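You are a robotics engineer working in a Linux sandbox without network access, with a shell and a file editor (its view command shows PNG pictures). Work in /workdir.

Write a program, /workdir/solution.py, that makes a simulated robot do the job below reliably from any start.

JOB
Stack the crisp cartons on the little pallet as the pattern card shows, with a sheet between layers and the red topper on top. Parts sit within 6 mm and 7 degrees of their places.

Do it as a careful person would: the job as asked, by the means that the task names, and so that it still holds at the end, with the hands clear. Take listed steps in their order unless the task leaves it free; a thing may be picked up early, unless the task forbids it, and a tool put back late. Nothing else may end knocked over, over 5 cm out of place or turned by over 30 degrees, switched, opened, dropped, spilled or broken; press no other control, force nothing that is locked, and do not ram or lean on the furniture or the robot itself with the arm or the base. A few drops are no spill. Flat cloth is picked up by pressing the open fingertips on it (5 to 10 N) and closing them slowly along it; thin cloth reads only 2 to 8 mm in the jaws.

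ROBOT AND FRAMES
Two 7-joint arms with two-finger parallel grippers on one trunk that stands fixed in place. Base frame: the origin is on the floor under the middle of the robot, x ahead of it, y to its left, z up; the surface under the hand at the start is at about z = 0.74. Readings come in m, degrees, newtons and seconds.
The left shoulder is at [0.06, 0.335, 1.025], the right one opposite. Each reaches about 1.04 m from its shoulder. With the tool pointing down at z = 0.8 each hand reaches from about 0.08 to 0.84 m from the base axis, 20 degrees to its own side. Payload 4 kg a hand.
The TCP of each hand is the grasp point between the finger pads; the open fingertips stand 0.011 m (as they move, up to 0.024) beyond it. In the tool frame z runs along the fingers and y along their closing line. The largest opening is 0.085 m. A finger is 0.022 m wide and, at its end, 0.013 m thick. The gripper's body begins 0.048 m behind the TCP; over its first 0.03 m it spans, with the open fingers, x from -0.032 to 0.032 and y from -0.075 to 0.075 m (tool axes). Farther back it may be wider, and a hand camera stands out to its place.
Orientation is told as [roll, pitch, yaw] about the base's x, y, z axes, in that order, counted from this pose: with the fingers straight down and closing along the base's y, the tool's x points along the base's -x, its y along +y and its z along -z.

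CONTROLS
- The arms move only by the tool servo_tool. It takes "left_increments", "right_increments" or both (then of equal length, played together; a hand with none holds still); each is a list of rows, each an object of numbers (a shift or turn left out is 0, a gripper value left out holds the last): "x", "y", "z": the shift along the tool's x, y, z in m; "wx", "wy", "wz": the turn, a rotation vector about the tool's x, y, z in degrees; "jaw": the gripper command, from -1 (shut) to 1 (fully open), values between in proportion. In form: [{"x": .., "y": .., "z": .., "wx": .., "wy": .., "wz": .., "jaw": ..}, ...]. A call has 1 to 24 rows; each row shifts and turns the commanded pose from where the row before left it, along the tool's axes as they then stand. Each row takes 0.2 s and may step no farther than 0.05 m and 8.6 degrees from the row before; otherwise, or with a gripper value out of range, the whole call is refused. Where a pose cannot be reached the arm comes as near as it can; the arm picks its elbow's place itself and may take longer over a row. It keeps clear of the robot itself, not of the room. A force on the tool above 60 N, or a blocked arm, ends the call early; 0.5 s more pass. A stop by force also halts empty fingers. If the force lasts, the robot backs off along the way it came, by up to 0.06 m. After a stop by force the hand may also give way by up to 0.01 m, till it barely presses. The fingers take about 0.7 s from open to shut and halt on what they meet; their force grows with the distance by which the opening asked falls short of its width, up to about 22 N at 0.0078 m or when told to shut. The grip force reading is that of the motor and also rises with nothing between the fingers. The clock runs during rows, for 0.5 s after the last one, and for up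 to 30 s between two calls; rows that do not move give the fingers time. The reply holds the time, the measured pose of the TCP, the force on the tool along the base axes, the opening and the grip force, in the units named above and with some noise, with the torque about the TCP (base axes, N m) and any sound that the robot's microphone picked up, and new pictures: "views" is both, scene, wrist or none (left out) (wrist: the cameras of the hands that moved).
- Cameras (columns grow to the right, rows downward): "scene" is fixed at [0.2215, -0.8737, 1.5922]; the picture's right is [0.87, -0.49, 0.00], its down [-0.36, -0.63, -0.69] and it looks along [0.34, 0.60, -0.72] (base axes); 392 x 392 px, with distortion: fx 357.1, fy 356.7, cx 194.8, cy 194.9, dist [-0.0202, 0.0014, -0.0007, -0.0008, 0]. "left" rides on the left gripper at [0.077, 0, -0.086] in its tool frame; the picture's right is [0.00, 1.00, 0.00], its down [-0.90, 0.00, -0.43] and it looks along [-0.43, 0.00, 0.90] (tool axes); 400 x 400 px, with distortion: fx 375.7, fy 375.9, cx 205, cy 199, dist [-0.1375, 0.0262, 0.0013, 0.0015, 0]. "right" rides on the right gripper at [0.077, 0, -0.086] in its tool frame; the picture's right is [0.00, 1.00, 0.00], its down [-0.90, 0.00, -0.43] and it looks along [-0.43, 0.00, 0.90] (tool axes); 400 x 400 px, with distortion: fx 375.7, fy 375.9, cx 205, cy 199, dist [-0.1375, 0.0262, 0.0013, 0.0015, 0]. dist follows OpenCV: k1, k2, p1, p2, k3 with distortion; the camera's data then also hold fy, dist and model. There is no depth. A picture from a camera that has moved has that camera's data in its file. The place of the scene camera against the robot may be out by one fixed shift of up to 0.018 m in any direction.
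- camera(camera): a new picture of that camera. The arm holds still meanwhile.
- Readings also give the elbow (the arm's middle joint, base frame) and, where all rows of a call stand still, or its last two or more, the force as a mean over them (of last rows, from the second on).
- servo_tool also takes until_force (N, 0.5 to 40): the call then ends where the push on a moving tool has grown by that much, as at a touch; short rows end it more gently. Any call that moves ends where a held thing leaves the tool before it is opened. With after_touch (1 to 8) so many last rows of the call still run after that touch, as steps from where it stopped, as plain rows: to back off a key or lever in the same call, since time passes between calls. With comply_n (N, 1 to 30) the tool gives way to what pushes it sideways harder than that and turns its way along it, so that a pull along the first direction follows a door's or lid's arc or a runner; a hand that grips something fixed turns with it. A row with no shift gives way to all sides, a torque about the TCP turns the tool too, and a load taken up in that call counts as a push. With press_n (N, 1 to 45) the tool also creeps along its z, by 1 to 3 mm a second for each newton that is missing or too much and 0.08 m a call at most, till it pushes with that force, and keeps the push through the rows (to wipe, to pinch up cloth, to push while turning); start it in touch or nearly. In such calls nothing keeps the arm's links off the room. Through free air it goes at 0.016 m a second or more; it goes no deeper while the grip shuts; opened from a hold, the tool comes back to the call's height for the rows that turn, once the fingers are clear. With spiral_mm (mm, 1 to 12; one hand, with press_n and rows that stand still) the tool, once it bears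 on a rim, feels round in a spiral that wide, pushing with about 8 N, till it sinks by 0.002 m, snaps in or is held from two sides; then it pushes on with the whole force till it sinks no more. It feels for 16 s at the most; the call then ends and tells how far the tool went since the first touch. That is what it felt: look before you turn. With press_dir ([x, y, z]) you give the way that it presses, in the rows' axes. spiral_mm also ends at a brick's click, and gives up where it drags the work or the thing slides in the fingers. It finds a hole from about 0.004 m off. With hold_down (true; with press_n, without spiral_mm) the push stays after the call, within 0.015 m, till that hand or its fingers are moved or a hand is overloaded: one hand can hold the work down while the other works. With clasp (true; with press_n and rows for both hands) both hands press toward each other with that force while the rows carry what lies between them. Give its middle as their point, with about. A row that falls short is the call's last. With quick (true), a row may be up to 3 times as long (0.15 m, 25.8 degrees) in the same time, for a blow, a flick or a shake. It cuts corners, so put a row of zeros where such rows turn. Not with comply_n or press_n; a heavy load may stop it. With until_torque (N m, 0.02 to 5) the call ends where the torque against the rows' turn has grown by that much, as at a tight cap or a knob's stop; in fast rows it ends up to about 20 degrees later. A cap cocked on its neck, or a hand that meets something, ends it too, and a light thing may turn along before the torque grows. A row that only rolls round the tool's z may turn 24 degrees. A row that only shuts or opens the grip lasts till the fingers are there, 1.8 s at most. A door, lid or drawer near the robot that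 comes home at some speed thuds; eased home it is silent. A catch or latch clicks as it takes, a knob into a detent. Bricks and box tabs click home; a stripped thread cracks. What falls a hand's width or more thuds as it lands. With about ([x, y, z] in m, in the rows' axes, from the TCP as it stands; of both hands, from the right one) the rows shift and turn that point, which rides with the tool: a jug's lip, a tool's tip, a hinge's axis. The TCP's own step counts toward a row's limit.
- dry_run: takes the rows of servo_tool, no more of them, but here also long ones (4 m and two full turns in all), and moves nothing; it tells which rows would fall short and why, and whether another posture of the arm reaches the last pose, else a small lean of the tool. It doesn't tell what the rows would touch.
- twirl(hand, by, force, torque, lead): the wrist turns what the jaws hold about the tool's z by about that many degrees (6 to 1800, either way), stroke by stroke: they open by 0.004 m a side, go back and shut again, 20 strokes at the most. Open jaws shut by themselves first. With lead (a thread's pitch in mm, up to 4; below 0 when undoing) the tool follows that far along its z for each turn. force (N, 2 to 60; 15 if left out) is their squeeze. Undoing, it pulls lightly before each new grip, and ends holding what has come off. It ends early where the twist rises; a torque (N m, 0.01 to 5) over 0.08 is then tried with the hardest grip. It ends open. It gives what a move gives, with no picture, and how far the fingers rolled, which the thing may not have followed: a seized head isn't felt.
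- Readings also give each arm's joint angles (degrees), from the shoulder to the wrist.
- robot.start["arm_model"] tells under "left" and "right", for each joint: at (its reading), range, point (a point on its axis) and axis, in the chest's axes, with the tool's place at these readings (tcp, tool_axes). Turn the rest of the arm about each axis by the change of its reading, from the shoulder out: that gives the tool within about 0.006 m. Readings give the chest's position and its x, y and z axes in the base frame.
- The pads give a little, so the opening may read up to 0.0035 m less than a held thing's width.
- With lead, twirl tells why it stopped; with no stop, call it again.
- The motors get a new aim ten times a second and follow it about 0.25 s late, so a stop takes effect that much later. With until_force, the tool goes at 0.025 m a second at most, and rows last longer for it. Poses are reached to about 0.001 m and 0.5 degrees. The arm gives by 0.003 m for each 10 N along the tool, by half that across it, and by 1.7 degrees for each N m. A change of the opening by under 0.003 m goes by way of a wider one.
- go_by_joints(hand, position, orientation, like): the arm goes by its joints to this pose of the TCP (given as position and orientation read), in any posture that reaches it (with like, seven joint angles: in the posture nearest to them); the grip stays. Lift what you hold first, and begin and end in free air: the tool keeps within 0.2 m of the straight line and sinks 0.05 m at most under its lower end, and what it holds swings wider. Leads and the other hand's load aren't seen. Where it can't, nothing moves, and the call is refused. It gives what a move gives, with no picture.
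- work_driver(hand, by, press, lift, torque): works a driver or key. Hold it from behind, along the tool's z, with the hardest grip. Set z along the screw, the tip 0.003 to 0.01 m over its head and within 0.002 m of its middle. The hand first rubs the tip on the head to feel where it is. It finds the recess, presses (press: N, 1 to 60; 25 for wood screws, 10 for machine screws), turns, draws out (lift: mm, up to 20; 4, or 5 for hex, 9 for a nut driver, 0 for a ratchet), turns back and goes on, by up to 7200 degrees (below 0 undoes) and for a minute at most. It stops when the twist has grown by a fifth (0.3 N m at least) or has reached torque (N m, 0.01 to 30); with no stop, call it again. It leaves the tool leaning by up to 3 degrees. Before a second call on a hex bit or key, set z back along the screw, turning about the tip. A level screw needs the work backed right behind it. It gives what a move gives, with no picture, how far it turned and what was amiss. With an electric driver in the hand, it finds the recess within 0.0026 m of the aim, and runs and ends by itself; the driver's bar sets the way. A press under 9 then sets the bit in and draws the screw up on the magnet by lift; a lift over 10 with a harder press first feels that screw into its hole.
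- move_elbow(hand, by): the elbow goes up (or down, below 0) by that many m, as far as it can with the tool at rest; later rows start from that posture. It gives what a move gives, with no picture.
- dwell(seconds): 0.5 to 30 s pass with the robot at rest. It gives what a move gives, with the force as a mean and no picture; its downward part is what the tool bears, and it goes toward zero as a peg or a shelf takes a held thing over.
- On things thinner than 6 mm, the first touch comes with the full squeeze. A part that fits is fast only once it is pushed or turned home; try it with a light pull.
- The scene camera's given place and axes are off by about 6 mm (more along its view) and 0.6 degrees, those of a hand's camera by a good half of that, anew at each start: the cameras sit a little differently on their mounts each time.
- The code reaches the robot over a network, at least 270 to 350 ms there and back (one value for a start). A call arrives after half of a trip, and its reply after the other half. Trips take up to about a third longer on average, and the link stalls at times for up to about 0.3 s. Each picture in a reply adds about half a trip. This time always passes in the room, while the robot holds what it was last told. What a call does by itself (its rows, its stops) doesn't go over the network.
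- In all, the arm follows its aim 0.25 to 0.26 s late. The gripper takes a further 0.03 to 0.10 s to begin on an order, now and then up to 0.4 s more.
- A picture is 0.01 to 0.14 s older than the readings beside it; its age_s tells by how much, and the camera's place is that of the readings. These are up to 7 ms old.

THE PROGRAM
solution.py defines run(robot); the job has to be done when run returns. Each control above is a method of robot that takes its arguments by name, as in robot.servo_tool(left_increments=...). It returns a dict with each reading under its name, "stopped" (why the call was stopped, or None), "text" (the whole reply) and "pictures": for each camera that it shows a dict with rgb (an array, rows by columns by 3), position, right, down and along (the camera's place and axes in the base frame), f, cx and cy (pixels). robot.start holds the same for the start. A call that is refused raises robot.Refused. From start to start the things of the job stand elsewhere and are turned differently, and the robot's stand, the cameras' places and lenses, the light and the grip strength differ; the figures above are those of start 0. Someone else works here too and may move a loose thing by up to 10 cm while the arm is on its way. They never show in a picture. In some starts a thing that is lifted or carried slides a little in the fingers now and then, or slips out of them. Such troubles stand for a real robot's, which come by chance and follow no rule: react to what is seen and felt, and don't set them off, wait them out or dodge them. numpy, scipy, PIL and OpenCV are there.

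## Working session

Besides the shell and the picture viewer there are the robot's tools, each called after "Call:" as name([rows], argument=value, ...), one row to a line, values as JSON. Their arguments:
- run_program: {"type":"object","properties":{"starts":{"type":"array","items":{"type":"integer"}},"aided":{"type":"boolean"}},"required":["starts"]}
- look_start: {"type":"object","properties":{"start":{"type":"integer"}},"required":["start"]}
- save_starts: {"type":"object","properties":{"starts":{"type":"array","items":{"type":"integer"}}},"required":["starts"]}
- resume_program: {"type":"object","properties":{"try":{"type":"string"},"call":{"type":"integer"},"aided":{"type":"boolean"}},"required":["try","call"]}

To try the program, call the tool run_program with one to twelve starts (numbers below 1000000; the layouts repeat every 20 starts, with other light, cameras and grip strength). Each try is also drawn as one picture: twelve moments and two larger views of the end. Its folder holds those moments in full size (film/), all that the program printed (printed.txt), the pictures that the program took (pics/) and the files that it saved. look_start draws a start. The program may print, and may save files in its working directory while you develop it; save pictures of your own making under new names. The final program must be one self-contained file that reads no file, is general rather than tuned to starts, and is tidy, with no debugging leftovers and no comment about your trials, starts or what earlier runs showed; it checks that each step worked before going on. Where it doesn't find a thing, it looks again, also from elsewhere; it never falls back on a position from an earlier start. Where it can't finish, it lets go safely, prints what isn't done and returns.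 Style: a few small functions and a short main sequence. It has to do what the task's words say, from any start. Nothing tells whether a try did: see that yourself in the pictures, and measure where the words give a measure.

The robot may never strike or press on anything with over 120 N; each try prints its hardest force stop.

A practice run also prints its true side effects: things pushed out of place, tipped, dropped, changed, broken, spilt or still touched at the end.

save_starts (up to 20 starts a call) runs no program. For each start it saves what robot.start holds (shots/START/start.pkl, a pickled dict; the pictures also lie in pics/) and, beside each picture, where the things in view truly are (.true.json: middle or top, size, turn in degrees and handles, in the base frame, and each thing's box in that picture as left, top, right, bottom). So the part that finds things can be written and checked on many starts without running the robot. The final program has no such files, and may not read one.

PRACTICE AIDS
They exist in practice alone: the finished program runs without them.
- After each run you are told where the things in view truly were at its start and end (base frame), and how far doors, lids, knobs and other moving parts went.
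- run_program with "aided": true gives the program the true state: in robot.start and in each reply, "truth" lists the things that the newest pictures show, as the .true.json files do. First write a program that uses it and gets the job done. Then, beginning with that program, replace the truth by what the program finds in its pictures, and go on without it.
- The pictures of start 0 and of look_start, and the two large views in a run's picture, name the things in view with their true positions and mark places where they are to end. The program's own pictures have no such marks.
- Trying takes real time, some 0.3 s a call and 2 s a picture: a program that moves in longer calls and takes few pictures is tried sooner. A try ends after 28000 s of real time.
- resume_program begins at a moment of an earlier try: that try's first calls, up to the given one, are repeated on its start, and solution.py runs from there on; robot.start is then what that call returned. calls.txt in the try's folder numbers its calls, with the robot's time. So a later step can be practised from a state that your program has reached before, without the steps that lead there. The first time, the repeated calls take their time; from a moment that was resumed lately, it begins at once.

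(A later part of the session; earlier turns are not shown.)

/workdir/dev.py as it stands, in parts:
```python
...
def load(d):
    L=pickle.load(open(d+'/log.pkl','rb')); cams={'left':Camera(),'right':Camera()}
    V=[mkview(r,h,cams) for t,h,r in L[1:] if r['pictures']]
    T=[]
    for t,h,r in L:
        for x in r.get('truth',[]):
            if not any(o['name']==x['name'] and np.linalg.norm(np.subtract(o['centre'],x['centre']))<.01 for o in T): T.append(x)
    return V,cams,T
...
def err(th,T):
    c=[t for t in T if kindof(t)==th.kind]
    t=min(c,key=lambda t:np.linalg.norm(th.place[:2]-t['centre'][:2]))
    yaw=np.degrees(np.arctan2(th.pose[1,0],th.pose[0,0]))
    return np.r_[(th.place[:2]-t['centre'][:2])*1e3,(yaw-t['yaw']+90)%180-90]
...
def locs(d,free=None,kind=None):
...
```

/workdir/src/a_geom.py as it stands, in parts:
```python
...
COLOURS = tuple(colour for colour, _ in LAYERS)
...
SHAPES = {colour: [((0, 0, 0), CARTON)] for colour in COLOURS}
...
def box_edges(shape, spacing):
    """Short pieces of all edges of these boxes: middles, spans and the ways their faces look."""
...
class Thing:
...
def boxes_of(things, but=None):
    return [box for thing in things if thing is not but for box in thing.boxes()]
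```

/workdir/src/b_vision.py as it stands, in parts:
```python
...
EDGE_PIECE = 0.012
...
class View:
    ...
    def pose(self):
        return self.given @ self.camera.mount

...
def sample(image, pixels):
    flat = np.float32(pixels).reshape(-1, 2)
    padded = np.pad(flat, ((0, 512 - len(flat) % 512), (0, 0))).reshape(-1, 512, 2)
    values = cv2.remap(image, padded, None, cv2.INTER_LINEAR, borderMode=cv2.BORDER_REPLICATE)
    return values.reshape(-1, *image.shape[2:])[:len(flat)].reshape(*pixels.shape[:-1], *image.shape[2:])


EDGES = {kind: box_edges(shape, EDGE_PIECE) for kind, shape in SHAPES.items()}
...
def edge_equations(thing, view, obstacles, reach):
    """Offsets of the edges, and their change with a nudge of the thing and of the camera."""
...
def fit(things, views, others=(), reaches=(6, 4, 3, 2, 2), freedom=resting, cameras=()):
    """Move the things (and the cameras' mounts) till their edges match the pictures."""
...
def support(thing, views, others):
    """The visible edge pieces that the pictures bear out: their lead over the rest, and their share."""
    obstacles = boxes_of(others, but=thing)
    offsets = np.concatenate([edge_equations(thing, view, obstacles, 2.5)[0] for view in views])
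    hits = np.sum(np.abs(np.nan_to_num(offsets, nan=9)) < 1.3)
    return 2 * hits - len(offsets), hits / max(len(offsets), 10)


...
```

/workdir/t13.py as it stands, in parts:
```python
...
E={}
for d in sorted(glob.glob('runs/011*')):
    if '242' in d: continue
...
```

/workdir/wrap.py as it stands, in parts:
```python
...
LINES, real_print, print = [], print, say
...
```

```bash
cd /workdir && cat src/d_job.py
```

```text
# ---------------------------------------------------------------- the bench

STOCK = {"pallet": 1, **dict.fromkeys(COLOURS, 4), "sheet": 2, "topper": 1}
SUPPORT = {"sheet": 0.63, "topper": 0.6}    # the share of edges needed to believe in a thing
# Places of the TCP (x, y, yaw) from which the hands look over the bench.
LOOKOUTS = {"right": ((0.55, -0.15, -90), (0.55, -0.42, -90), (0.48, -0.50, -180),
                      (0.50, -0.20, -180), (0.42, -0.55, -270), (0.58, -0.33, -270)),
            "left": ((0.45, 0.00, 90), (0.58, 0.15, 90), (0.55, 0.26, 180),
                     (0.48, 0.05, 180), (0.41, 0.32, 270), (0.57, 0.15, 270))}


class Unfinished(Exception):
    """The job can't go on."""


def believed(thing, share):
    return share >= SUPPORT.get(thing.kind, 0.7)


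class Bench:
    """The two arms and what is known about the things."""

    def __init__(self, robot):
        self.right, self.left = self.arms = Arm(robot, "right"), Arm(robot, "left")
        self.built, self.loose = [], []
        self.level = TABLE

    @property
    def things(self):
        return self.built + self.loose

    def of(self, kind):
        return [thing for thing in self.loose if thing.kind == kind]

    def park(self, arm):
        if np.linalg.norm((arm.tool - arm.home)[:3, 3]) > 0.03:
            arm.move(*arm.route(arm.home, self.things))

    def travel(self, arm, goal):
        """Brings the hand to the goal, or as near over it as is clear."""
        self.park(self.left if arm is self.right else self.right)
        arm.move(*arm.route(goal, [thing for thing in self.things if thing is not arm.load]))

    def look_from(self, arm, x, y, z, yaw):
        self.travel(arm, frame(x, y, z, yaw=yaw) @ FINGERS_DOWN)
        return arm.look()

    def look_over(self, attempt):
        views = []
        for arm in self.arms:
            arm.set_fingers(OPEN)
            views += [self.look_from(arm, x - 0.015 * attempt, y, 1.10 + 0.02 * attempt, yaw + 15 * attempt * arm.sign)
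                      for x, y, yaw in LOOKOUTS[arm.side]]
        return views

    def look_closely(self, arm, x, y, z):
        arm.set_fingers(OPEN)
        return [self.look_from(arm, x, y - 0.04 * side, z + 0.17, 90 * side) for side in (-1, 1)]

    def rough_finds(self, kind, views, count):
        """Guesses at where things of this kind are, on the table or on the stack."""
        if kind == "pallet":
            return guesses(kind, frame(z=TABLE + PALLET_HEIGHT), TABLE + PALLET_HEIGHT, views, [], count)
        if kind == "sheet":
            found = guesses(kind, frame(z=TABLE + 0.085, roll=90), TABLE + 0.125, views, self.things, count + 1)
            return found + guesses(kind, frame(z=self.level + SHEET[2] / 2), self.level + SHEET[2], views, self.things, 1)
        found = []
        for floor in {TABLE, max(TABLE, self.level - SKIRT * (kind == "topper"))}:
            if kind == "topper":
                plates = guesses(kind, frame(z=floor), floor + TOPPER_PLATE, views, self.things, 1)
                found += [Thing(kind, plate.pose @ frame(yaw=yaw)) for plate in plates for yaw in (0, 90)]
            else:
                found += guesses(kind, frame(z=floor + CARTON[2] / 2), floor + CARTON[2], views, self.things, count)
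        return found

    def missing(self):
        return {kind: count - sum(thing.kind == kind for thing in self.things)
                for kind, count in STOCK.items() if sum(thing.kind == kind for thing in self.things) < count}

    def update(self, views):
        """Keeps the loose things that the pictures bear out, and finds the missing ones."""
        things = self.things
        self.loose = [thing for thing in self.loose if believed(thing, locate(thing, views, things))]
        for kind, count in self.missing().items():
            finds = self.rough_finds(kind, views, count + 2)
            shares = [locate(find, views, [thing for thing in self.things if not overlap(thing, find)]) for find in finds]
            for i in np.argsort(shares)[::-1]:
                if (kind in self.missing() and believed(finds[i], shares[i])
                        and not any(overlap(thing, finds[i]) for thing in self.things)):
                    self.loose.append(finds[i])

    def first_look(self):
        """Finds the things and, with the surest of them, the error of the cameras' mounts."""
        views = self.look_over(0)
        cameras = [arm.camera for arm in self.arms]
        for _ in range(3):
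            cartons = [find for colour in COLOURS for find in self.rough_finds(colour, views, 4)]
            for camera in cameras:
                aim(camera, cartons, views)
        self.loose = cartons
        fit(cartons, views, reaches=(6, 6, 5, 5, 4, 4, 3, 2, 2), cameras=cameras)
        self.survey(views)
        if not self.of("pallet"):
            raise Unfinished("the pallet wasn't found")
        pallet = self.of("pallet")[0]
        views += self.look_closely(self.left, *pallet.place + (0, 0.25, 0.02))
        views += self.look_closely(self.right, *pallet.place)
        sure = [thing for thing in self.loose if thing.kind in ("pallet", *COLOURS)]
        fit(sure, views, [thing for thing in self.loose if thing not in sure], (4, 3, 2, 2, 2), cameras=cameras)
        self.update(views)
        self.settle_level([pallet], pallet.place[2])
        return frame(*pallet.place, yaw=angles(pallet.pose)[2] % 180 - 90)

    def survey(self, views=None):
        """Looks over the whole bench, and again from elsewhere while something is missing."""
        views = views or self.look_over(0)
        self.update(views)
        for attempt in (1, 2):
            if self.missing():
                views += self.look_over(attempt)
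                self.update(views)

    def settle_level(self, things, top):
        self.built += things
        self.loose = [thing for thing in self.loose if thing not in things]
        self.level = top


def overlap(one, other):
    sunk = distance(apply(other.pose, EDGES[other.kind][0]), one.boxes()) < -0.005
    return np.linalg.norm(one.place - other.place) < 0.045 or sunk.mean() > 0.05


# ---------------------------------------------------------------- handling

def misfit(thing, place):
    """How far the thing is from its place, as a share of what is allowed."""
    error = inv(place) @ thing.pose
    period = 90 if thing.kind == "sheet" else 180
    turns = (angles(error) + (180, 180, period / 2)) % (360, 360, period) - (180, 180, period / 2)
    return max(np.linalg.norm(error[:3, 3]) / 0.006, np.abs(turns).max() / 7)


def pick_up(bench, plan):
    arm, thing = plan.arm, plan.thing
    bench.travel(arm, shifted(thing.pose @ plan.grip, z=HOVER))
    arm.set_fingers(OPEN)
    expected = thing.pose
    if not believed(thing, locate(thing, [arm.look()], bench.things)) or misfit(thing, expected) > 1.5:
        raise Mishap(f"the {thing.kind} part isn't where it was")
    arm.set_fingers(plan.opening)
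    tool = thing.pose @ plan.grip
    arm.settle(shifted(tool, z=0.042))
    if arm.feel(tool, 4) > 0.005:
        arm.move(shifted(arm.tool, z=HOVER))
        raise Mishap(f"the fingers landed on something at the {thing.kind} part")
    arm.set_fingers(GRIPS[thing.kind].squeeze)
    held = Thing(thing.kind, arm.tool @ inv(plan.grip))
    if not arm.holds(held) or (thing.kind != "sheet" and not sits_well(arm, held)):
        let_go(arm, plan.opening)
        raise Mishap(f"the {thing.kind} part wasn't gripped as meant")
    arm.load, arm.grip = thing, inv(held.pose) @ arm.tool


def sits_well(arm, held):
    """Measures how a thing sits in the fingers before it is lifted, and keeps the picture."""
    view, expected = arm.look(), held.pose
    fit([held], [view], [], (4, 3, 2), gripped)
    arm.taken = view, held.pose
    return support(held, [view], [])[1] > 0.5 and misfit(held, expected) < 1.3


def check_grip(arm):
    """Sees how the load sits in the fingers now; it may have slid."""
    view, thing = arm.look(), Thing(arm.load.kind, arm.load.pose)
    if thing.kind == "topper":
        sure = believed(thing, locate(thing, [view], [], gripped, (0.02, 0.001, 0.025, 0.3)))
    else:
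        sure = follow_slide(thing, *arm.taken, view) > 0.85
    if not sure:
        raise Mishap(f"the {thing.kind} part has slid far in the fingers")
    arm.grip = inv(thing.pose) @ arm.tool


def let_go(arm, opening):
    arm.load = None
    arm.set_fingers(opening)
    arm.move(shifted(arm.tool, z=HOVER + 0.01))


def put_down(bench, arm, place):
    thing = arm.load
    others = [other for other in bench.things if other is not thing]
    rim = shifted(place, z=SKIRT if thing.kind == "topper" else 0)
    bench.travel(arm, shifted(rim @ arm.grip, z=0.03))
    check_grip(arm)
    if place_gap(thing, arm.grip, place, others) < 0:
        raise Mishap(f"the {thing.kind} part has slid too far to be set down here")
    arm.settle(shifted(place @ arm.grip, z=thing.place[2] - place[2, 3]))
    if arm.feel(shifted(rim @ arm.grip, z=0.012), 3) > 0.005:
        raise Mishap(f"the {thing.kind} part landed on something")
    check_grip(arm)
    arm.settle(shifted(rim @ arm.grip, z=0.006))
    if arm.feel(shifted(place @ arm.grip, z=-0.025), 2.5) > 0.033:
        raise Mishap(f"the {thing.kind} part doesn't go down into its place")
    let_go(arm, thing.shape[-1][1][1] + RELEASE)
    thing.pose = place
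    arm.set_fingers(OPEN)
    if not believed(thing, locate(thing, [arm.look()], others)):
        raise Mishap(f"the {thing.kind} part isn't where it was set down")


def spare_places(bench, thing):
    """Free places on the table beside the pallet, the nearest first."""
    x, y, _ = bench.built[0].place
    others = [other for other in bench.things if other is not thing]
    height = TABLE + (CARTON[2] / 2 if thing.kind in COLOURS else 0)
    places = [frame(x + ahead, y + side * aside, height, yaw=yaw) for aside in np.arange(0.19, 0.42, 0.03)
              for side in (1, -1) for ahead in np.arange(-0.07, 0.19, 0.03) for yaw in (90, 0)]
    return [place for place in places if clearance(apply(place, EDGES[thing.kind][0]), others) > 0.03]


def next_plan(bench, candidates, places):
    """The best way to fill the first of the places that leaves the others easy to reach."""
    costs = np.array([[least_strain(bench.arms, thing, place) for place in places[1:]] for thing in candidates])
    options = []
    for i, thing in enumerate(candidates):
        rest = np.delete(costs, i, axis=0)
        later = rest[linear_sum_assignment(rest)].sum()
        options += [plan._replace(cost=plan.cost + later) for plan in plans(bench.arms, thing, places[0], bench.things)]
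    return cheapest(options)


def making_room(bench, candidates, place):
    """A way to set one carton aside after which the place can be filled."""
    spots = [place[:3, 3]] + [thing.place for thing in candidates]
    for thing in bench.loose:
        if thing.kind in COLOURS and np.linalg.norm(thing.place - spots, axis=1).min() < 0.13:
            for spare in spare_places(bench, thing)[::3][:6]:
                plan = cheapest(plans(bench.arms, thing, spare, bench.things))
                after = [Thing(thing.kind, spare) if other is thing else other for other in bench.things]
                if plan and any(cheapest(plans(bench.arms, moved, place, after))
                                for moved, other in zip(after, bench.things) if other in candidates):
                    return plan
    raise Mishap(f"no way was found to bring a {candidates[0].kind} part")


def bring_part(bench, candidates, places):
    plan = next_plan(bench, candidates, places) or making_room(bench, candidates, places[0])
    origin = plan.thing.pose
    pick_up(bench, plan)
    try:
        put_down(bench, plan.arm, plan.place)
    finally:
        if plan.arm.load:
            put_back(bench, plan.arm, origin)


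def lay_sheet(bench, sheet, place):
    """Lays a sheet from the rack on the stack, sticking out on the right, where the finger is."""
    arm, spec = bench.right, GRIPS["sheet"]
    grip = frame(roll=-90) @ frame(z=spec.height, yaw=0 if sheet.pose[1, 0] < 0 else 180) @ FINGERS_DOWN
    pick_up(bench, Plan(0, arm, sheet, grip, spec.openings[0], place))
    x, y, z = place[:3, 3]
    arm.move(shifted(arm.tool, z=0.055), frame(x + 0.13, y - 0.04, 1.09, yaw=-90) @ FINGERS_DOWN)
    far_edge = place @ frame(0, SHEET[1] / 2 - 0.022, 0.006, roll=-65, yaw=180) @ FINGERS_DOWN
    tool = far_edge @ frame(z=-spec.height - SHEET[1] / 2)
    bench.travel(arm, tool)
    arm.settle(shifted(tool, z=0.025))
    arm.feel(tool, 2)
    arm.load = None
    arm.set_fingers(OPEN)
    arm.feel(shifted(arm.tool, z=-0.025), 3)
    arm.move(shifted(arm.tool, y=-0.05), shifted(arm.tool, y=-0.06, z=0.10))
    sheet.pose = shifted(place, y=-0.025)
    if not believed(sheet, locate(sheet, bench.look_closely(arm, x, y, z), bench.things, spread=(0.04, 0.04, 0.5))):
        raise Mishap("the sheet isn't on the stack")


def square_sheet(bench, sheet, place):
    """Pushes the edge that sticks out most till it is flush with the cartons."""
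    arm = bench.right
    edges = apply(sheet.pose, EDGES["sheet"][0])
    sides = [frame(*place[:3, 3], yaw=angles(place)[2] + yaw) for yaw in (0, 90, 180, 270)]
    out, side = max(((apply(inv(side), edges)[:, 0].max(), side) for side in sides), key=lambda pair: pair[0])
    flush, start = (side @ frame(x=edge + 0.011, z=fingertip(OPEN) - 0.008) for edge in (SHEET[0] / 2 + 0.001, out + 0.008))
    turn = min((frame(yaw=yaw) @ FINGERS_DOWN for yaw in (0, 180)), key=lambda turn: arm.strain(start @ turn) + (turn[0, 0] > 0) * 0.1)
    arm.set_fingers(OPEN)
    bench.travel(arm, shifted(start @ turn, z=0.04))
    arm.settle(shifted(start @ turn, z=0.02))
    if arm.feel(start @ turn, 2) < 0.003:
        arm.feel(flush @ turn, 3)
        arm.move(arm.tool @ inv(turn) @ frame(x=0.008) @ turn)
    arm.move(shifted(arm.tool, z=0.05))
    if not believed(sheet, locate(sheet, bench.look_closely(arm, *place[:3, 3]), bench.things, spread=(0.04, 0.04, 0.5))):
        raise Mishap("the sheet isn't on the stack")


def recover(bench):
    """Sets down whatever is still held, and looks over the bench afresh."""
    for arm in bench.arms:
        if arm.load:
            arm.feel(shifted(arm.tool, z=TABLE + 0.03 - arm.tool[2, 3]), 3)
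            let_go(arm, OPEN)
    bench.survey()


def put_back(bench, arm, origin):
    thing = arm.load
    bench.travel(arm, shifted(origin @ arm.grip, z=0.03))
    arm.feel(shifted(origin @ arm.grip, z=-0.025), 2.5)
    let_go(arm, thing.shape[-1][1][1] + RELEASE)
    thing.pose = origin


# ---------------------------------------------------------------- the job

def pattern(pallet):
    """The levels of the stack from the bottom up: kind, places and the height of the top."""
    base = pallet
    for colour, hand in LAYERS:
        if base is not pallet:
            yield "sheet", [shifted(base, z=SHEET[2] / 2)], base[2, 3] + SHEET[2]
            base = shifted(base, z=SHEET[2])
        yield colour, [base @ frame(yaw=hand * yaw) @ frame(PINWHEEL[1], hand * PINWHEEL[0], CARTON[2] / 2, yaw=90)
                       for yaw in (0, 90, 180, 270)], base[2, 3] + CARTON[2]
        base = shifted(base, z=CARTON[2])
    yield "topper", [base @ frame(z=-SKIRT, yaw=90)], base[2, 3] - SKIRT + TOPPER_HEIGHT


def build_level(bench, kind, places, top):
    """Works at one level till a look from above shows all of its parts in their places."""
    checked = False
    for _ in range(len(places) + 10):
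        seated = [thing for thing in bench.of(kind) if min(misfit(thing, place) for place in places) < 0.6]
        empty = [place for place in places if all(misfit(thing, place) >= 0.6 for thing in seated)]
        candidates = [thing for thing in bench.of(kind) if thing not in seated]
        if checked and not empty:
            return bench.settle_level(seated, top)
        if empty and not candidates:
            raise Unfinished(f"a {kind} part wasn't found")
        try:
            checked = False
            if not empty:
                views = bench.look_closely(bench.right, *bench.built[0].place[:2], top - 0.02)
                if not all([believed(thing, locate(thing, views, bench.things)) for thing in seated]):
                    raise Mishap(f"a {kind} part isn't where it was set down")
                checked = True
            elif kind == "sheet":
                sheet = min(candidates, key=lambda thing: np.linalg.norm(thing.place - empty[0][:3, 3]))
                (square_sheet if abs(sheet.pose[2, 2]) > 0.9 else lay_sheet)(bench, sheet, empty[0])
            else:
                bring_part(bench, candidates, empty)
        except Mishap as mishap:
            print("Looking again:", mishap)
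            recover(bench)
    raise Unfinished(f"the {kind} level didn't come right")


def run(robot):
    bench = Bench(robot)
    try:
        for level in pattern(bench.first_look()):
            build_level(bench, *level)
        print("The stack is complete.")
    except (Unfinished, Mishap, robot.Refused) as reason:
        print("Not done:", reason)
    for arm in bench.arms:
        bench.park(arm)
```

```bash
cd /workdir && cat wrap.py dev.py build.py mont.py; ls; ls runs | tail -30
```

```text
# ================================================================ development only
import pickle, time
np.set_printoptions(precision=1, suppress=True, linewidth=200)
MAX_MISHAPS, MAX_CLOCK = 3, 1500
LOG, STATE = [], {"truth": [], "clock": 0, "n": 0, "t0": time.time()}


class Spy:
    def __init__(self, robot):
        self.robot, self.start, self.Refused = robot, robot.start, robot.Refused

    def __getattr__(self, name):
        def call(**k):
            r = getattr(self.robot, name)(**k)
            STATE["n"] += 1
            STATE["clock"] = r.get("clock", STATE["clock"])
            if r.get("pictures"):
                STATE["truth"] = r.get("truth", [])
            LOG.append((STATE["n"], name, k, r))
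            side = "left" if "left_increments" in k or k.get("hand") == "left" else "right"
            if (r.get("stopped") and "as much as" not in r["stopped"]) or r.get("heard"):
                say("  !!", side, r.get("stopped"), r.get("heard"), r[side + "_position"], r[side + "_grip_width"])
            j = r.get(side + "_joint angles")
            if j and (j[1] < 0 or abs(j[0]) > 120 or abs(j[2]) > 150 or abs(j[6]) > 172 or j[3] > 143):
                say("  joints", side, j, r[side + "_position"])
            return r
        return call


def say(*a):
    LINES.append(" ".join(map(str, ("[%d %.0fs]" % (STATE["n"], STATE["clock"]), *a))))
    if str(a[0]).startswith(("Look", "Not", "The", "end", "  !!")):
        real_print(LINES[-1][:150])


LINES, real_print, print = [], print, say


def true_error(thing):
    def kind(t):
        w = t["name"].split()
        return w[0] if w[-1] == "carton" else w[-1]
    c = [t for t in STATE["truth"] if kind(t) == thing.kind]
    if not c:
        return None
    t = min(c, key=lambda t: np.linalg.norm(thing.place - t["centre"]))
    p = apply(thing.pose, (0, 0, {"topper": TOPPER_HEIGHT / 2, "pallet": -0.016}.get(thing.kind, 0)))
    per = 90 if thing.kind == "sheet" else 180
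    return np.r_[(p - t["centre"]) * 1e3, (angles(thing.pose)[2] - t["yaw"] + per / 2) % per - per / 2, t["tilt"]]


def traced():
    g = globals()
    real = dict(g)

    def locate_(thing, views, others, freedom=resting, **k):
        before = thing.pose
        share = real["locate"](thing, views, others, freedom, **k) if "spread" not in k or True else 0
        if len(views) <= 2:
            e = inv(before) @ thing.pose
            say("   locate", thing.kind, freedom.__name__, "%.2f" % share, "moved", e[:3, 3] * 1e3, angles(e), "err", true_error(thing))
            LOG.append((STATE["n"], "locate", dict(kind=thing.kind, before=before, after=thing.pose, share=share, free=freedom.__name__,
                        others=[(o.kind, o.pose) for o in others if o is not thing], n=len(views), mount=views[0].camera.mount, grey=views[0].camera.grey), None))
        return share
    g["locate"] = lambda thing, views, others, freedom=resting, spread=None: locate_(thing, views, others, freedom, **({"spread": spread} if spread else {}))

    def pick_up_(bench, plan):
        say("pick", plan.thing.kind, plan.arm.side, "cost %.1f" % plan.cost, plan.thing.place * 1e3, "->", plan.place[:3, 3] * 1e3, "grip", plan.grip[0, 3], angles(plan.grip @ FINGERS_DOWN), plan.opening)
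        real["pick_up"](bench, plan)
        say("   held", plan.arm.opening, plan.arm.reading[plan.arm.side + "_gripper_force"])
    g["pick_up"] = pick_up_

    def follow_(thing, then, pose_then, now):
        before = thing.pose
        alike = real["follow_slide"](thing, then, pose_then, now)
        e = inv(before) @ thing.pose
        say("   follow", thing.kind, "%.2f" % alike, "moved", e[:3, 3] * 1e3, angles(e), "err", true_error(thing))
        LOG.append((STATE["n"], "follow", dict(kind=thing.kind, before=before, after=thing.pose, then=pose_then, mount=now.camera.mount, grey=now.camera.grey), None))
        return alike
    g["follow_slide"] = follow_

    def sits_(arm, held):
        before = held.pose
        ok = real["sits_well"](arm, held)
        e = inv(before) @ held.pose
        say("   sits", held.kind, ok, support(held, [arm.taken[0]], []), "moved", e[:3, 3] * 1e3, angles(e), "err", true_error(held))
        return ok
    g["sits_well"] = sits_

    def recover_(bench):
        STATE["mishaps"] = STATE.get("mishaps", 0) + 1
        if STATE["mishaps"] > MAX_MISHAPS or STATE["clock"] > MAX_CLOCK:
            raise Unfinished("development cap")
        real["recover"](bench)
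    g["recover"] = recover_

    update = Bench.update

    def update_(self, views):
        update(self, views)
        if self.missing() and len(views) > 20 and self.built:
            raise Unfinished("development cap: %s" % self.missing())
        say("update: missing", self.missing(), " ".join("%s%d,%d,%d/%d" % (t.kind[0], *t.place * 1e3, angles(t.pose)[2]) for t in self.loose) if self.missing() or self.built else "",
            [(a.camera.mount[:3, 3] * 1e3, angles(a.camera.mount)) for a in self.arms] if not self.built else "")
    Bench.update = update_

    level = Bench.settle_level

    def level_(self, things, top):
        say("LEVEL done", things[0].kind, [true_error(t) for t in things], "real %.0f" % (time.time() - STATE["t0"]))
        level(self, things, top)
    Bench.settle_level = level_


real_run = run


def run(robot):
    traced()
    try:
        real_run(Spy(robot))
    finally:
        pickle.dump(LOG, open("log.pkl", "wb"))
        open("full.txt", "w").write("\n".join(LINES))
        say("end, real %.0f" % (time.time() - STATE["t0"]))
import pickle,glob,time,sys
for f in sorted(glob.glob('/workdir/src/[abcd]_*.py')): exec(open(f).read())
from mont import mont
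def mkview(r,h,cams):
    return View(r['pictures'][h],cams[h],frame(*r[h+'_position'],*r[h+'_orientation'])@FINGERS_DOWN,r[h+'_grip_width'])
def load(d):
    L=pickle.load(open(d+'/log.pkl','rb')); cams={'left':Camera(),'right':Camera()}
    V=[mkview(r,h,cams) for t,h,r in L[1:] if r['pictures']]
    T=[]
    for t,h,r in L:
        for x in r.get('truth',[]):
            if not any(o['name']==x['name'] and np.linalg.norm(np.subtract(o['centre'],x['centre']))<.01 for o in T): T.append(x)
    return V,cams,T
def kindof(t):
    w=t['name'].split()
    return w[0] if w[-1]=='carton' else w[-1]
def err(th,T):
    c=[t for t in T if kindof(t)==th.kind]
    t=min(c,key=lambda t:np.linalg.norm(th.place[:2]-t['centre'][:2]))
    yaw=np.degrees(np.arctan2(th.pose[1,0],th.pose[0,0]))
    return np.r_[(th.place[:2]-t['centre'][:2])*1e3,(yaw-t['yaw']+90)%180-90]
def draw(v,things,scale=2):
    im=cv2.resize(v.lens['rgb'][...,::-1],None,fx=scale,fy=scale,interpolation=cv2.INTER_CUBIC)
    for th in things:
        m,s=visible_edges(th,v,boxes_of(things,but=th))
        if not len(m): continue
        n,o=edge_offsets(v,m,s,2.5)
        for a,b,oo in zip(v.project(m-.25*s),v.project(m+.25*s),o):
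            cv2.line(im,*[tuple(np.int32(((q+.5)*scale-.5)*16)) for q in (a,b)],(0,255,0) if abs(oo)<1.3 else (255,0,255),1,cv2.LINE_AA,4)
    return im
def locs(d,free=None,kind=None):
    L=pickle.load(open(d+'/log.pkl','rb')); P=[]; out=[]
    for n,name,k,r in L:
        if r and r.get('pictures'): P.append((n,r))
        if name=='locate' and free in (None,k['free']) and kind in (None,k['kind']):
            V=[]
            for m,r in P[-k['n']:]:
                h=list(r['pictures'])[0]; c=Camera(); c.mount=k['mount']; c.greys=[k['grey']]*8
                V.append(mkview(r,h,{h:c})); V[-1].reply=r; V[-1].side=h
            out.append((n,k,V))
    return out
def follows(d):
    L=pickle.load(open(d+'/log.pkl','rb')); out=[]; then=None; prev=None
    for n,name,k,r in L:
        if r and r.get('pictures'):
            h=list(r['pictures'])[0]; w=r[h+'_grip_width']
            if w<.052 and (prev is None or prev>.052): then=r
            prev=w; now=r
        if name=='follow':
            c=Camera(); c.mount=k['mount']; c.greys=[k['grey']]*8
            V=[mkview(x,h,{h:c}) for x in (then,now)]; V[0].reply=then; V[1].reply=now
            out.append((n,k,*V))
    return out
def calls(d,a,b):
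    for n,name,k,r in pickle.load(open(d+'/log.pkl','rb')):
        if r and a<=n<=b:
            h='left' if 'left_increments' in k else 'right'
            print(n,h[0],len(k.get(h+'_increments',[])),{x:y for x,y in k.items() if 'incr' not in x},r[h+'_position'],r[h+'_orientation'],r[h+'_grip_width'],r[h+'_gripper_force'],r[h+'_force'],(r['stopped'] or '')[:60],r.get('heard',''))
class Replay:
    """Bench whose looks come from a log."""
    def __init__(s,d):
        s.L=[r for n,name,k,r in pickle.load(open(d+'/log.pkl','rb')) if r and r.get('pictures')]
        s.start=s.L[0]; s.i=0; s.T=[]
        for r in s.L[:16]:
            for x in r.get('truth',[]):
                if not any(o['name']==x['name'] and np.linalg.norm(np.subtract(o['centre'],x['centre']))<.01 for o in s.T): s.T.append(x)
        s.bench=b=Bench(s); s.V=[]
        def look_from(arm,*a):
            r=s.L[s.i]; s.i+=1; assert arm.side in r['pictures'],'no such picture'
            s.V.append(mkview(r,arm.side,{arm.side:arm.camera})); s.V[-1].reply=r; return s.V[-1]
        b.look_from=look_from
        for a in b.arms: a.set_fingers=lambda o:None
import glob,sys
s=''.join(open(f).read() for f in sorted(glob.glob('/workdir/src/[a-z]_*.py')))
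if 'dev' in sys.argv: s+=open('/workdir/wrap.py').read()
open('/workdir/solution.py','w').write(s); compile(s,'solution.py','exec'); print(s.count('\n'),'lines')
import cv2,sys,numpy as np
def mont(files,out,cols=3,scale=1.,rot=False):
    ims=[]
    for f in files:
        im=cv2.imread(f) if isinstance(f,str) else f
        if rot: im=im[::-1,::-1]
        im=cv2.resize(im,(int(400*scale),)*2,interpolation=cv2.INTER_CUBIC if scale>1 else cv2.INTER_AREA)
        if isinstance(f,str): cv2.putText(im,f.split('/')[-1][:-4],(3,14),0,.45,(255,0,255),1,cv2.LINE_AA)
        ims.append(im)
    while len(ims)%cols: ims.append(ims[0]*0)
    cv2.imwrite(out,np.vstack([np.hstack(ims[i:i+cols]) for i in range(0,len(ims),cols)]))
if __name__=='__main__':
    mont(sys.argv[4:],'v/m.png',int(sys.argv[1]),float(sys.argv[2]),sys.argv[3]=='r')
an1.py
build.py
dev.py
fit1.pkl
mont.py
mv.py
pics
runs
shots
solution.py
src
src_old
start0
t1.py
t10.py
t11.py
t12.py
t13.py
t14.py
t15.py
t2.py
t3.py
t4.py
t5.py
t6.py
t7.py
t8.py
t9.py
tr.py
v
wrap.py
005_start3
005_start8
006_start0
006_start13
007_start112
007_start139
007_start22
007_start44
007_start67
007_start89
008_start0
009_start0
009_start3
009_start8
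010_start0
010_start205
010_start210
010_start3
011_start205
011_start221
011_start242
011_start264
011_start286
011_start307
011_start329
011_start351
011_start372
011_start394
011_start416
011_start438
```

View /workdir/start0/pics/000_scene.png

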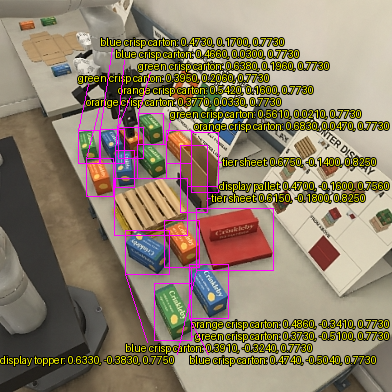

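```bash
cd /workdir && ls runs/011_start205; grep -v joints runs/011_start205/full.txt | cut -c1-190 | head -70; cat t15.py; nproc
```

```text
calls.txt
film
film.png
full.txt
log.pkl
pics
printed.txt
solution.py
[26 69s] update: missing {}  [(array([ 1.2, -2.7, -2.9]), array([-0.1,  0.1, -0.2])), (array([-0.7, -0.6,  1. ]), array([ 0.2, -0.1,  0.2]))]
[35 130s] update: missing {}  [(array([ 1.1, -2. , -2.9]), array([-0. ,  0.1, -0.1])), (array([-1.5, -0.8,  1.1]), array([0.2, 0. , 0.2]))]
[35 130s] LEVEL done pallet [array([-0.8, -0.3,  0. , -0. ,  0. ])] real 468
[35 130s] pick orange left cost 0.0 [457.8 167.2 773. ] -> [ 424.1 -132.8  805. ] grip 0.0 [0. 0. 0.] 0.074
[38 155s]    locate orange resting 1.00 moved [0.2 0.1 0. ] [ 0.   0.  -0.2] err [-0.2  0.4  0.   0.1  0. ]
[46 168s]    sits orange True (np.int64(27), np.float64(1.0)) moved [ 0.2 -0.1 -5.9] [ 0.  -0.1  0. ] err [ 0.1  2.8 -5.   0.3  0. ]
[46 168s]    held 0.0478 8.4
[48 174s]    follow orange 0.99 moved [ 0.4 -0.  -0.3] [-0.  -0.4 -0. ] err [ 0.1  3.2 -5.  -0.2  0. ]
[52 191s]    follow orange 0.99 moved [-0.6  0.2  0.4] [ 0.   0.6 -0. ] err [-0.1  2.4 -5.1 -0.2  0. ]
[60 206s]    locate orange resting 0.82 moved [-0.9  1.7  0. ] [ 0.   0.  -0.7] err [-1.6  0.2  0.  -0.7  0. ]
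[60 206s] pick orange right cost 0.8 [548.   20.8 773. ] -> [ 341.8 -105.5  805. ] grip 0.0 [  0.   0. 180.] 0.074
[65 224s]    locate orange resting 1.00 moved [-0.6  0.3  0. ] [0.  0.  0.3] err [-0.2 -0.9  0.  -0.   0. ]
[72 236s]    sits orange True (np.int64(26), np.float64(1.0)) moved [-1.   0.1 -4.2] [-0.  -0.9  0. ] err [ 0.6 -2.5 -4.3  0.3  0. ]
[72 236s]    held 0.048 11.9
[74 242s]    follow orange 0.97 moved [ 0.2 -1.1  0.5] [ 0.  -0.4  0. ] err [-2.4 -0.9 -4.3 -0.1  1. ]
[77 252s]    follow orange 0.97 moved [-0.8 -0.2 -0.5] [-0.   0.4  0. ] err [-3.  -1.2 -4.9  0.   1. ]
[84 263s]    locate orange resting 0.96 moved [2.1 0.7 0. ] [ 0.   0.  -0.2] err [-1.1 -0.8  0.  -0.2  0. ]
[84 263s] pick orange right cost 0.0 [ 375.  -365.6  773. ] -> [ 314.4 -187.8  805. ] grip 0.0 [0. 0. 0.] 0.074
[86 269s]    locate orange resting 1.00 moved [0.5 0.2 0. ] [ 0.   0.  -0.1] err [-1.1 -0.1 -0.   0.2  0. ]
[94 282s]    sits orange False (np.int64(23), np.float64(0.96)) moved [ 2.9  0.7 -7.4] [-0.   0.2  0. ] err [-0.4  1.3 -6.  -0.2  0. ]
[96 285s] Looking again: the orange part wasn't gripped as meant
[123 354s] update: missing {} o421,-134,805/89 o344,-104,805/0 o372,-364,772/80 g454,36,773/87 g575,158,773/57 g296,-510,773/96 b385,-489,772/85 b364,34,773/92 b365,184,773/97 o285,44,773/89
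[123 354s] pick orange right cost 0.0 [ 372.8 -364.9  773. ] -> [ 314.4 -187.8  805. ] grip 0.0 [0. 0. 0.] 0.074
[126 368s]    locate orange resting 0.82 moved [ 0.1 -0.3  0. ] [0.  0.  0.2] err [-0.9 -0.8 -0.   0.1  0. ]
[132 378s]    sits orange True (np.int64(23), np.float64(0.96)) moved [ 2.6  0.9 -5.2] [ 0.   0.7 -0. ] err [-0.7  1.7 -5.7 -0.   0. ]
[132 378s]    held 0.0476 10.3
[135 387s]    follow orange 0.98 moved [ 0.3 -1.1  0.1] [-0.   0.3  0. ] err [-0.6 -2.6 -5.2 -0.   1. ]
[138 399s]    follow orange 0.98 moved [ 0.9 -0.4 -0.4] [ 0.  -0.8  0. ] err [-0.8 -3.4 -6.4  0.   1. ]
[146 412s]    locate orange resting 0.80 moved [-2.7  0.9  0. ] [ 0.   0.  -0.2] err [ 0.3 -1.1  0.  -0.2  0. ]
[146 412s] pick orange right cost 2.5 [285.9  44.2 773. ] -> [ 396.7 -215.1  805. ] grip -0.014 [  0.   0. 180.] 0.066
[148 418s]    locate orange resting 1.00 moved [-1.5  0.2  0. ] [0.  0.  0.1] err [-0.2 -1.3  0.  -0.2  0. ]
[156 430s]    sits orange True (np.int64(28), np.float64(1.0)) moved [ 0.4  0.5 -5.6] [ 0.  -0.3  0. ] err [-0.5 -1.7 -4.4 -0.1  0. ]
[156 430s]    held 0.0475 9.4
[158 436s]    follow orange 0.98 moved [ 0.2 -1.4 -0.2] [-0.  -0.3 -0. ] err [-1.4 -1.2 -3.9  0.2  0. ]
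[161 445s]    follow orange 0.98 moved [-0.  -0.1  0. ] [-0.   0.2  0. ] err [-1.5 -1.2 -4.6 -0.3  1. ]
[169 459s]    locate orange resting 0.76 moved [-0.4  0.2  0. ] [ 0.   0.  -0.5] err [-1.7 -0.9  0.  -0.5  0. ]
[173 472s]    locate orange resting 0.83 moved [-0.5  0.3  0. ] [ 0.   0.  -0.3] err [-2.4 -1.2  0.  -0.6  0. ]
[173 472s]    locate orange resting 0.88 moved [ 0.1 -0.7  0. ] [0.  0.  0.6] err [-0.5 -0.8  0.   0.1  0. ]
[173 472s]    locate orange resting 0.79 moved [-0.3 -1.5  0. ] [ 0.   0.  -0.4] err [-1.2 -0.8  0.  -0.6  0. ]
[173 472s]    locate orange resting 0.76 moved [0.8 0.5 0. ] [0.  0.  1.3] err [-0.9 -0.4  0.   0.8  0. ]
[173 472s] LEVEL done orange [array([-2.4, -1.2,  0. , -0.6,  0. ]), array([-0.5, -0.8,  0. ,  0.1,  0. ]), array([-1.2, -0.8,  0. , -0.6,  0. ]), array([-0.9, -0.4,  0. ,  0.8,  0. ])] real
[173 472s] pick sheet right cost 0.0 [ 514.3 -180.2  825. ] -> [ 369.2 -160.3  839.5] grip 0.0 [ 90.   0. 180.] 0.03
[175 480s]    locate sheet resting 1.00 moved [0.  0.  0.4] [ 0.  -0.1 -0. ] err [-0.3 -0.1  0.  -0.1 90. ]
[182 491s]    held 0.0029 27.0
[196 522s]    locate sheet resting 0.99 moved [-0.3 -1.   0. ] [ 0.   0.  -0.9] err [-1.1 -1.3  0.5  0.1  0. ]
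[206 546s]    locate sheet resting 0.97 moved [-1.5 24.1  0. ] [0.  0.  0.6] err [-1.2 -0.2  0.5 -0.3  0. ]
[210 562s]    locate sheet resting 0.97 moved [-0.  -0.2  0. ] [ 0.  0. -0.] err [-1.3 -0.4  0.5 -0.3  0. ]
[210 562s] LEVEL done sheet [array([-1.3, -0.4,  0.5, -0.3,  0. ])] real 1019
[210 562s] pick green right cost 0.0 [454.4  36.5 773. ] -> [ 424.  -187.8  874. ] grip 0.0 [  0.   0. 180.] 0.074
[212 570s]    locate green resting 1.00 moved [-1.4 -0.2  0. ] [0.  0.  0.2] err [-0.5 -0.9  0.   0.2  0. ]
[217 579s]    sits green True (np.int64(26), np.float64(1.0)) moved [-1.   0.1 -3.6] [ 0.  -0.9  0. ] err [-0.3 -1.8 -3.8  0.3  0. ]
[217 579s]    held 0.0482 14.8
[219 584s]    follow green 1.00 moved [-0.3  0.1 -0. ] [-0.   0.1 -0. ] err [-0.7 -2.5 -3.4 -0.2  0. ]
[223 591s]    follow green 1.00 moved [-0.   0.   0.4] [-0.  -0.2 -0. ] err [-0.8 -2.1 -3.7 -0.2  0. ]
[230 603s]    locate green resting 1.00 moved [ 0.2 -0.3  0. ] [0.  0.  0.5] err [ 0.3 -0.6  0.   0.4  0. ]
[230 603s] pick green right cost 0.1 [ 296.6 -510.3  773. ] -> [ 341.7 -215.1  874. ] grip 0.0 [0. 0. 0.] 0.074
[232 611s]    locate green resting 1.00 moved [ 0.2 -0.3  0. ] [ 0.  0. -0.] err [-1.1 -0.   0.   0.   0. ]
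[239 622s]    sits green True (np.int64(13), np.float64(0.76)) moved [-0.3 -1.7  4.7] [-0.  -0.6  0. ] err [ 2.3 -1.8  5.3 -0.   0. ]
[239 622s]    held 0.0474 8.4
[241 628s]    follow green 0.94 moved [ 2.  -0.3 -0.1] [ 0.  -0.9  0. ] err [-0.5  1.8  5.4  0.   1. ]
[247 641s]    follow green 0.96 moved [-1.   0.1  0.5] [-0.   0.8 -0. ] err [0.6 2.1 5.3 0.  2. ]
[255 653s]    locate green resting 0.66 moved [0.7 4.2 0. ] [ 0.   0.  -0.3] err [-1.  -2.3  0.  -0.3  0. ]
[255 653s] Looking again: the green part isn't where it was set down
[280 718s] update: missing {} g423,-187,874/90 g575,158,773/57 g340,-217,874/179 b385,-489,772/85 b364,34,773/92 b364,184,773/97 g265,167,773/88 b283,-379,773/102 s574,-139,825/89 t569,-395,
[280 718s] pick green left cost 0.0 [575.8 158.4 773. ] -> [ 314.5 -132.8  874. ] grip 0.0 [0. 0. 0.] 0.074
[283 730s]    locate green resting 1.00 moved [0.1 0.2 0. ] [ 0.  0. -0.] err [-0.3  0.6  0.  -0.3  0. ]
[289 740s]    sits green True (np.int64(25), np.float64(1.0)) moved [ 0.9  0.6 -3.3] [ 0.   0.6 -0. ] err [-0.1  2.1 -3.5 -0.4  0. ]
[289 740s]    held 0.0487 16.1
[291 746s]    follow green 0.99 moved [ 0.6 -0.6 -0.2] [ 0.  -0.3 -0. ] err [ 0.3  2.4 -4.1 -0.2  1. ]
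[294 756s]    follow green 0.99 moved [-0.5 -0.   0.1] [-0.   0.6  0. ] err [ 0.1  1.8 -3.9 -0.2  0. ]
from dev import *
np.set_printoptions(precision=1,suppress=True,linewidth=200)
A=[];ims=[]
for d in sorted(glob.glob('runs/01[01]*')):
    L=pickle.load(open(d+'/log.pkl','rb')); pics={n:r for n,name,k,r in L if r and r.get('pictures')}
    for n,k,V in locs(d,'resting'):
        if len(V)!=1 or k['kind']=='sheet': continue
        m=min([x for x in pics if x>n],default=None)
        if m is None: continue
        r=pics[m]; h=V[0].side
        if h not in r['pictures'] or r[h+'_grip_width']>.053: continue
        now=mkview(r,h,{h:V[0].camera}); th=Thing(k['kind'],k['after'])
        al=locate(th,[now],[],gripped,(0.04,0.002,0.006,0.03)); e=inv(k['after'])@th.pose
        A.append([al,*e[:3,3]*1e3,*angles(e)])
        if al<.75 or abs(e[0,3])>.004 or abs(e[2,3])>.008: print(d,n,k['kind'],round(al,2),np.array(A[-1][1:])); ims.append(draw(now,[th],1))
A=np.array(A); print(len(A)); print(np.percentile(A[:,0],[0,10,50])*100); print(A.mean(0)); print(A.std(0))
mont(ims[:8],'v/m.png',4,0.9)
2
```

```bash
cd /workdir && cat > t16.py <<'EOF'
from dev import *
np.set_printoptions(precision=2,suppress=True,linewidth=200)
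D=[]
for d in sorted(glob.glob('runs/011*')):
    for n,k,V in locs(d,'resting'):
        if k['kind'] in COLOURS and k['share']>.5: D.append((d,n,k,V))
print(len(D))
import random; random.seed(1); D=random.sample(D,110)
for size in [(104,50,66),(104,49,66),(103,49,66),(103,48.5,66),(102.5,48,66),(103,49,65),(104,50,64),(104,50,63),(103,48,65)]:
    for c in COLOURS:
        SHAPES[c]=[((0,0,(size[2]-66)/2e3),np.array(size)/1e3)]; EDGES[c]=box_edges(SHAPES[c],EDGE_PIECE)
    S=[];E=[];R=[]
    for d,n,k,V in D:
        th=Thing(k['kind'],k['after']); others=[Thing(*o) for o in k['others']]
        fit([th],V,others,(4,3,2,2)); S.append(support(th,V,others)[1])
        o=np.concatenate([edge_equations(th,v,boxes_of(others),2.5)[0] for v in V]); R.append(np.nanmean(np.abs(o)))
        e=err(th,V[-1].reply['truth']); E.append(np.r_[np.abs(th.pose[:2,:2].T@e[:2]),abs(e[2])])
    print(size,'share',np.percentile(S,[2,10,50]),np.mean(S).round(3),'res',np.mean(R).round(3),'err',np.mean(E,0),np.max(E,0))
EOF
time python3 t16.py
```

```text
355
(104, 50, 66) share [0.69 0.78 0.98] 0.943 res 0.358 err [0.72 0.7  0.29] [2.04 2.92 1.6 ]
(104, 49, 66) share [0.84 0.92 0.98] 0.966 res 0.471 err [0.68 0.62 0.3 ] [2.08 2.11 1.61]
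(103, 49, 66) share [0.83 0.89 0.97] 0.956 res 0.532 err [0.65 0.62 0.3 ] [2.11 2.04 0.88]
(103, 48.5, 66) share [0.64 0.71 0.83] 0.844 res 0.686 err [0.66 0.62 0.37] [2.05 1.74 1.24]
(102.5, 48, 66) share [0.4  0.52 0.66] 0.677 res 0.806 err [0.76 0.7  0.46] [2.37 2.28 1.73]
(103, 49, 65) share [0.6  0.64 0.82] 0.8 res 0.739 err [0.64 0.63 0.35] [1.87 1.84 1.17]
(104, 50, 64) share [0.72 0.75 0.89] 0.88 res 0.589 err [0.87 0.68 0.33] [2.67 2.89 1.74]
(104, 50, 63) share [0.64 0.69 0.82] 0.811 res 0.711 err [0.91 0.73 0.37] [2.69 2.08 2.04]
(103, 48, 65) share [0.43 0.52 0.6 ] 0.648 res 0.771 err [0.7  0.84 0.51] [1.84 2.4  1.97]
real	0m41.887s
user	0m33.656s
sys	0m8.342s
```

```bash
cd /workdir && sed -i 's/^for size in .*/for size in [(104,49.7,66),(104,49.4,66),(104,49.2,66),(103.6,49.4,66),(103.6,49.2,66),(104,49.2,66.4),(103.5,49,66.5)]:/; s/random.sample(D,110)/random.sample(D,250)/' t16.py && time python3 t16.py
```

```text
355
(104, 49.7, 66) share [0.73 0.83 1.  ] 0.956 res 0.342 err [0.72 0.65 0.29] [2.21 2.74 1.77]
(104, 49.4, 66) share [0.74 0.92 1.  ] 0.966 res 0.382 err [0.71 0.64 0.28] [2.21 2.48 1.59]
(104, 49.2, 66) share [0.75 0.93 1.  ] 0.969 res 0.419 err [0.7  0.63 0.28] [2.23 2.28 1.63]
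(103.6, 49.4, 66) share [0.75 0.91 1.  ] 0.967 res 0.367 err [0.68 0.64 0.28] [2.34 2.46 1.56]
(103.6, 49.2, 66) share [0.75 0.92 1.  ] 0.97 res 0.409 err [0.67 0.63 0.28] [2.36 2.3  1.45]
(104, 49.2, 66.4) share [0.75 0.91 1.  ] 0.966 res 0.419 err [0.69 0.64 0.27] [2.29 2.32 1.46]
(103.5, 49, 66.5) share [0.77 0.93 1.  ] 0.97 res 0.415 err [0.65 0.63 0.28] [2.54 2.29 1.29]
real	1m1.430s
user	0m55.539s
sys	0m5.957s
```

```bash
cd /workdir && cat > t17.py <<'EOF'
from dev import *
np.set_printoptions(precision=1,suppress=True,linewidth=200)
for d in sorted(glob.glob('runs/01[01]*')):
    L=pickle.load(open(d+'/log.pkl','rb'))
    P=set(); names=set()
    for n,name,k,r in L:
        if r and r.get('pictures'):
            for t in r.get('truth',[]):
                names.add(t['name'])
                if 'pallet' in t['name']: P.add((*t['centre'],t['yaw']))
    print(d,P)
print(names)
print(t)
EOF
python3 t17.py; grep -h -A1 "Looking again" runs/011*/full.txt | grep Looking | cut -d' ' -f3- | sort | uniq -c; cat runs/011_start205/printed.txt | tail -5
```

```text
runs/010_start0 {(0.47, -0.16, 0.756, -90.0)}
runs/010_start205 {(0.37, -0.16, 0.756, -90.0)}
runs/010_start210 {(0.42, -0.16, 0.756, -90.0)}
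runs/010_start3 {(0.42, -0.21, 0.756, -90.0)}
runs/011_start205 {(0.37, -0.16, 0.756, -90.0)}
runs/011_start221 {(0.37, -0.16, 0.756, -90.0)}
runs/011_start242 {(0.47, -0.06, 0.756, -90.0)}
runs/011_start264 {(0.37, -0.16, 0.756, -90.0)}
runs/011_start286 {(0.42, -0.21, 0.756, -90.0)}
runs/011_start307 {(0.42, -0.21, 0.756, -90.0)}
runs/011_start329 {(0.42, -0.11, 0.756, -90.0)}
runs/011_start351 {(0.47, -0.16, 0.756, -90.0)}
runs/011_start372 {(0.37, -0.16, 0.756, -90.0)}
runs/011_start394 {(0.42, -0.21, 0.756, -90.0)}
runs/011_start416 {(0.47, -0.16, 0.756, -90.0)}
runs/011_start438 {(0.47, -0.16, 0.756, -90.0)}
{'display topper', 'blue taster pack', 'blue crisp carton', 'leaflet', 'orange crisp carton', 'display pallet', 'green crisp carton', 'pattern card', 'tier sheet'}
{'name': 'display pallet', 'centre': [0.47, -0.16, 0.756], 'size': [0.17, 0.17, 0.032], 'yaw': -90.0, 'tilt': 0, 'foot_top_z': [0.74, 0.772]}
      1 Looking again: the blue part isn't where it was
      2 Looking again: the blue part isn't where it was set down
      1 Looking again: the blue part left the fingers
      1 Looking again: the fingers landed on something at the orange part
      2 Looking again: the green part isn't where it was
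      4 Looking again: the green part isn't where it was set down
      1 Looking again: the green part landed on something
      1 Looking again: the green part left the fingers
      1 Looking again: the green part wasn't gripped as meant
      1 Looking again: the orange part isn't where it was
      3 Looking again: the orange part wasn't gripped as meant
      1 Looking again: the sheet part left the fingers
      4 Looking again: the topper part doesn't go down into its place
[96 285s] Looking again: the orange part wasn't gripped as meant
[255 653s] Looking again: the green part isn't where it was set down
[491 1201s] The stack is complete.
[492 1206s] end, real 1783
```

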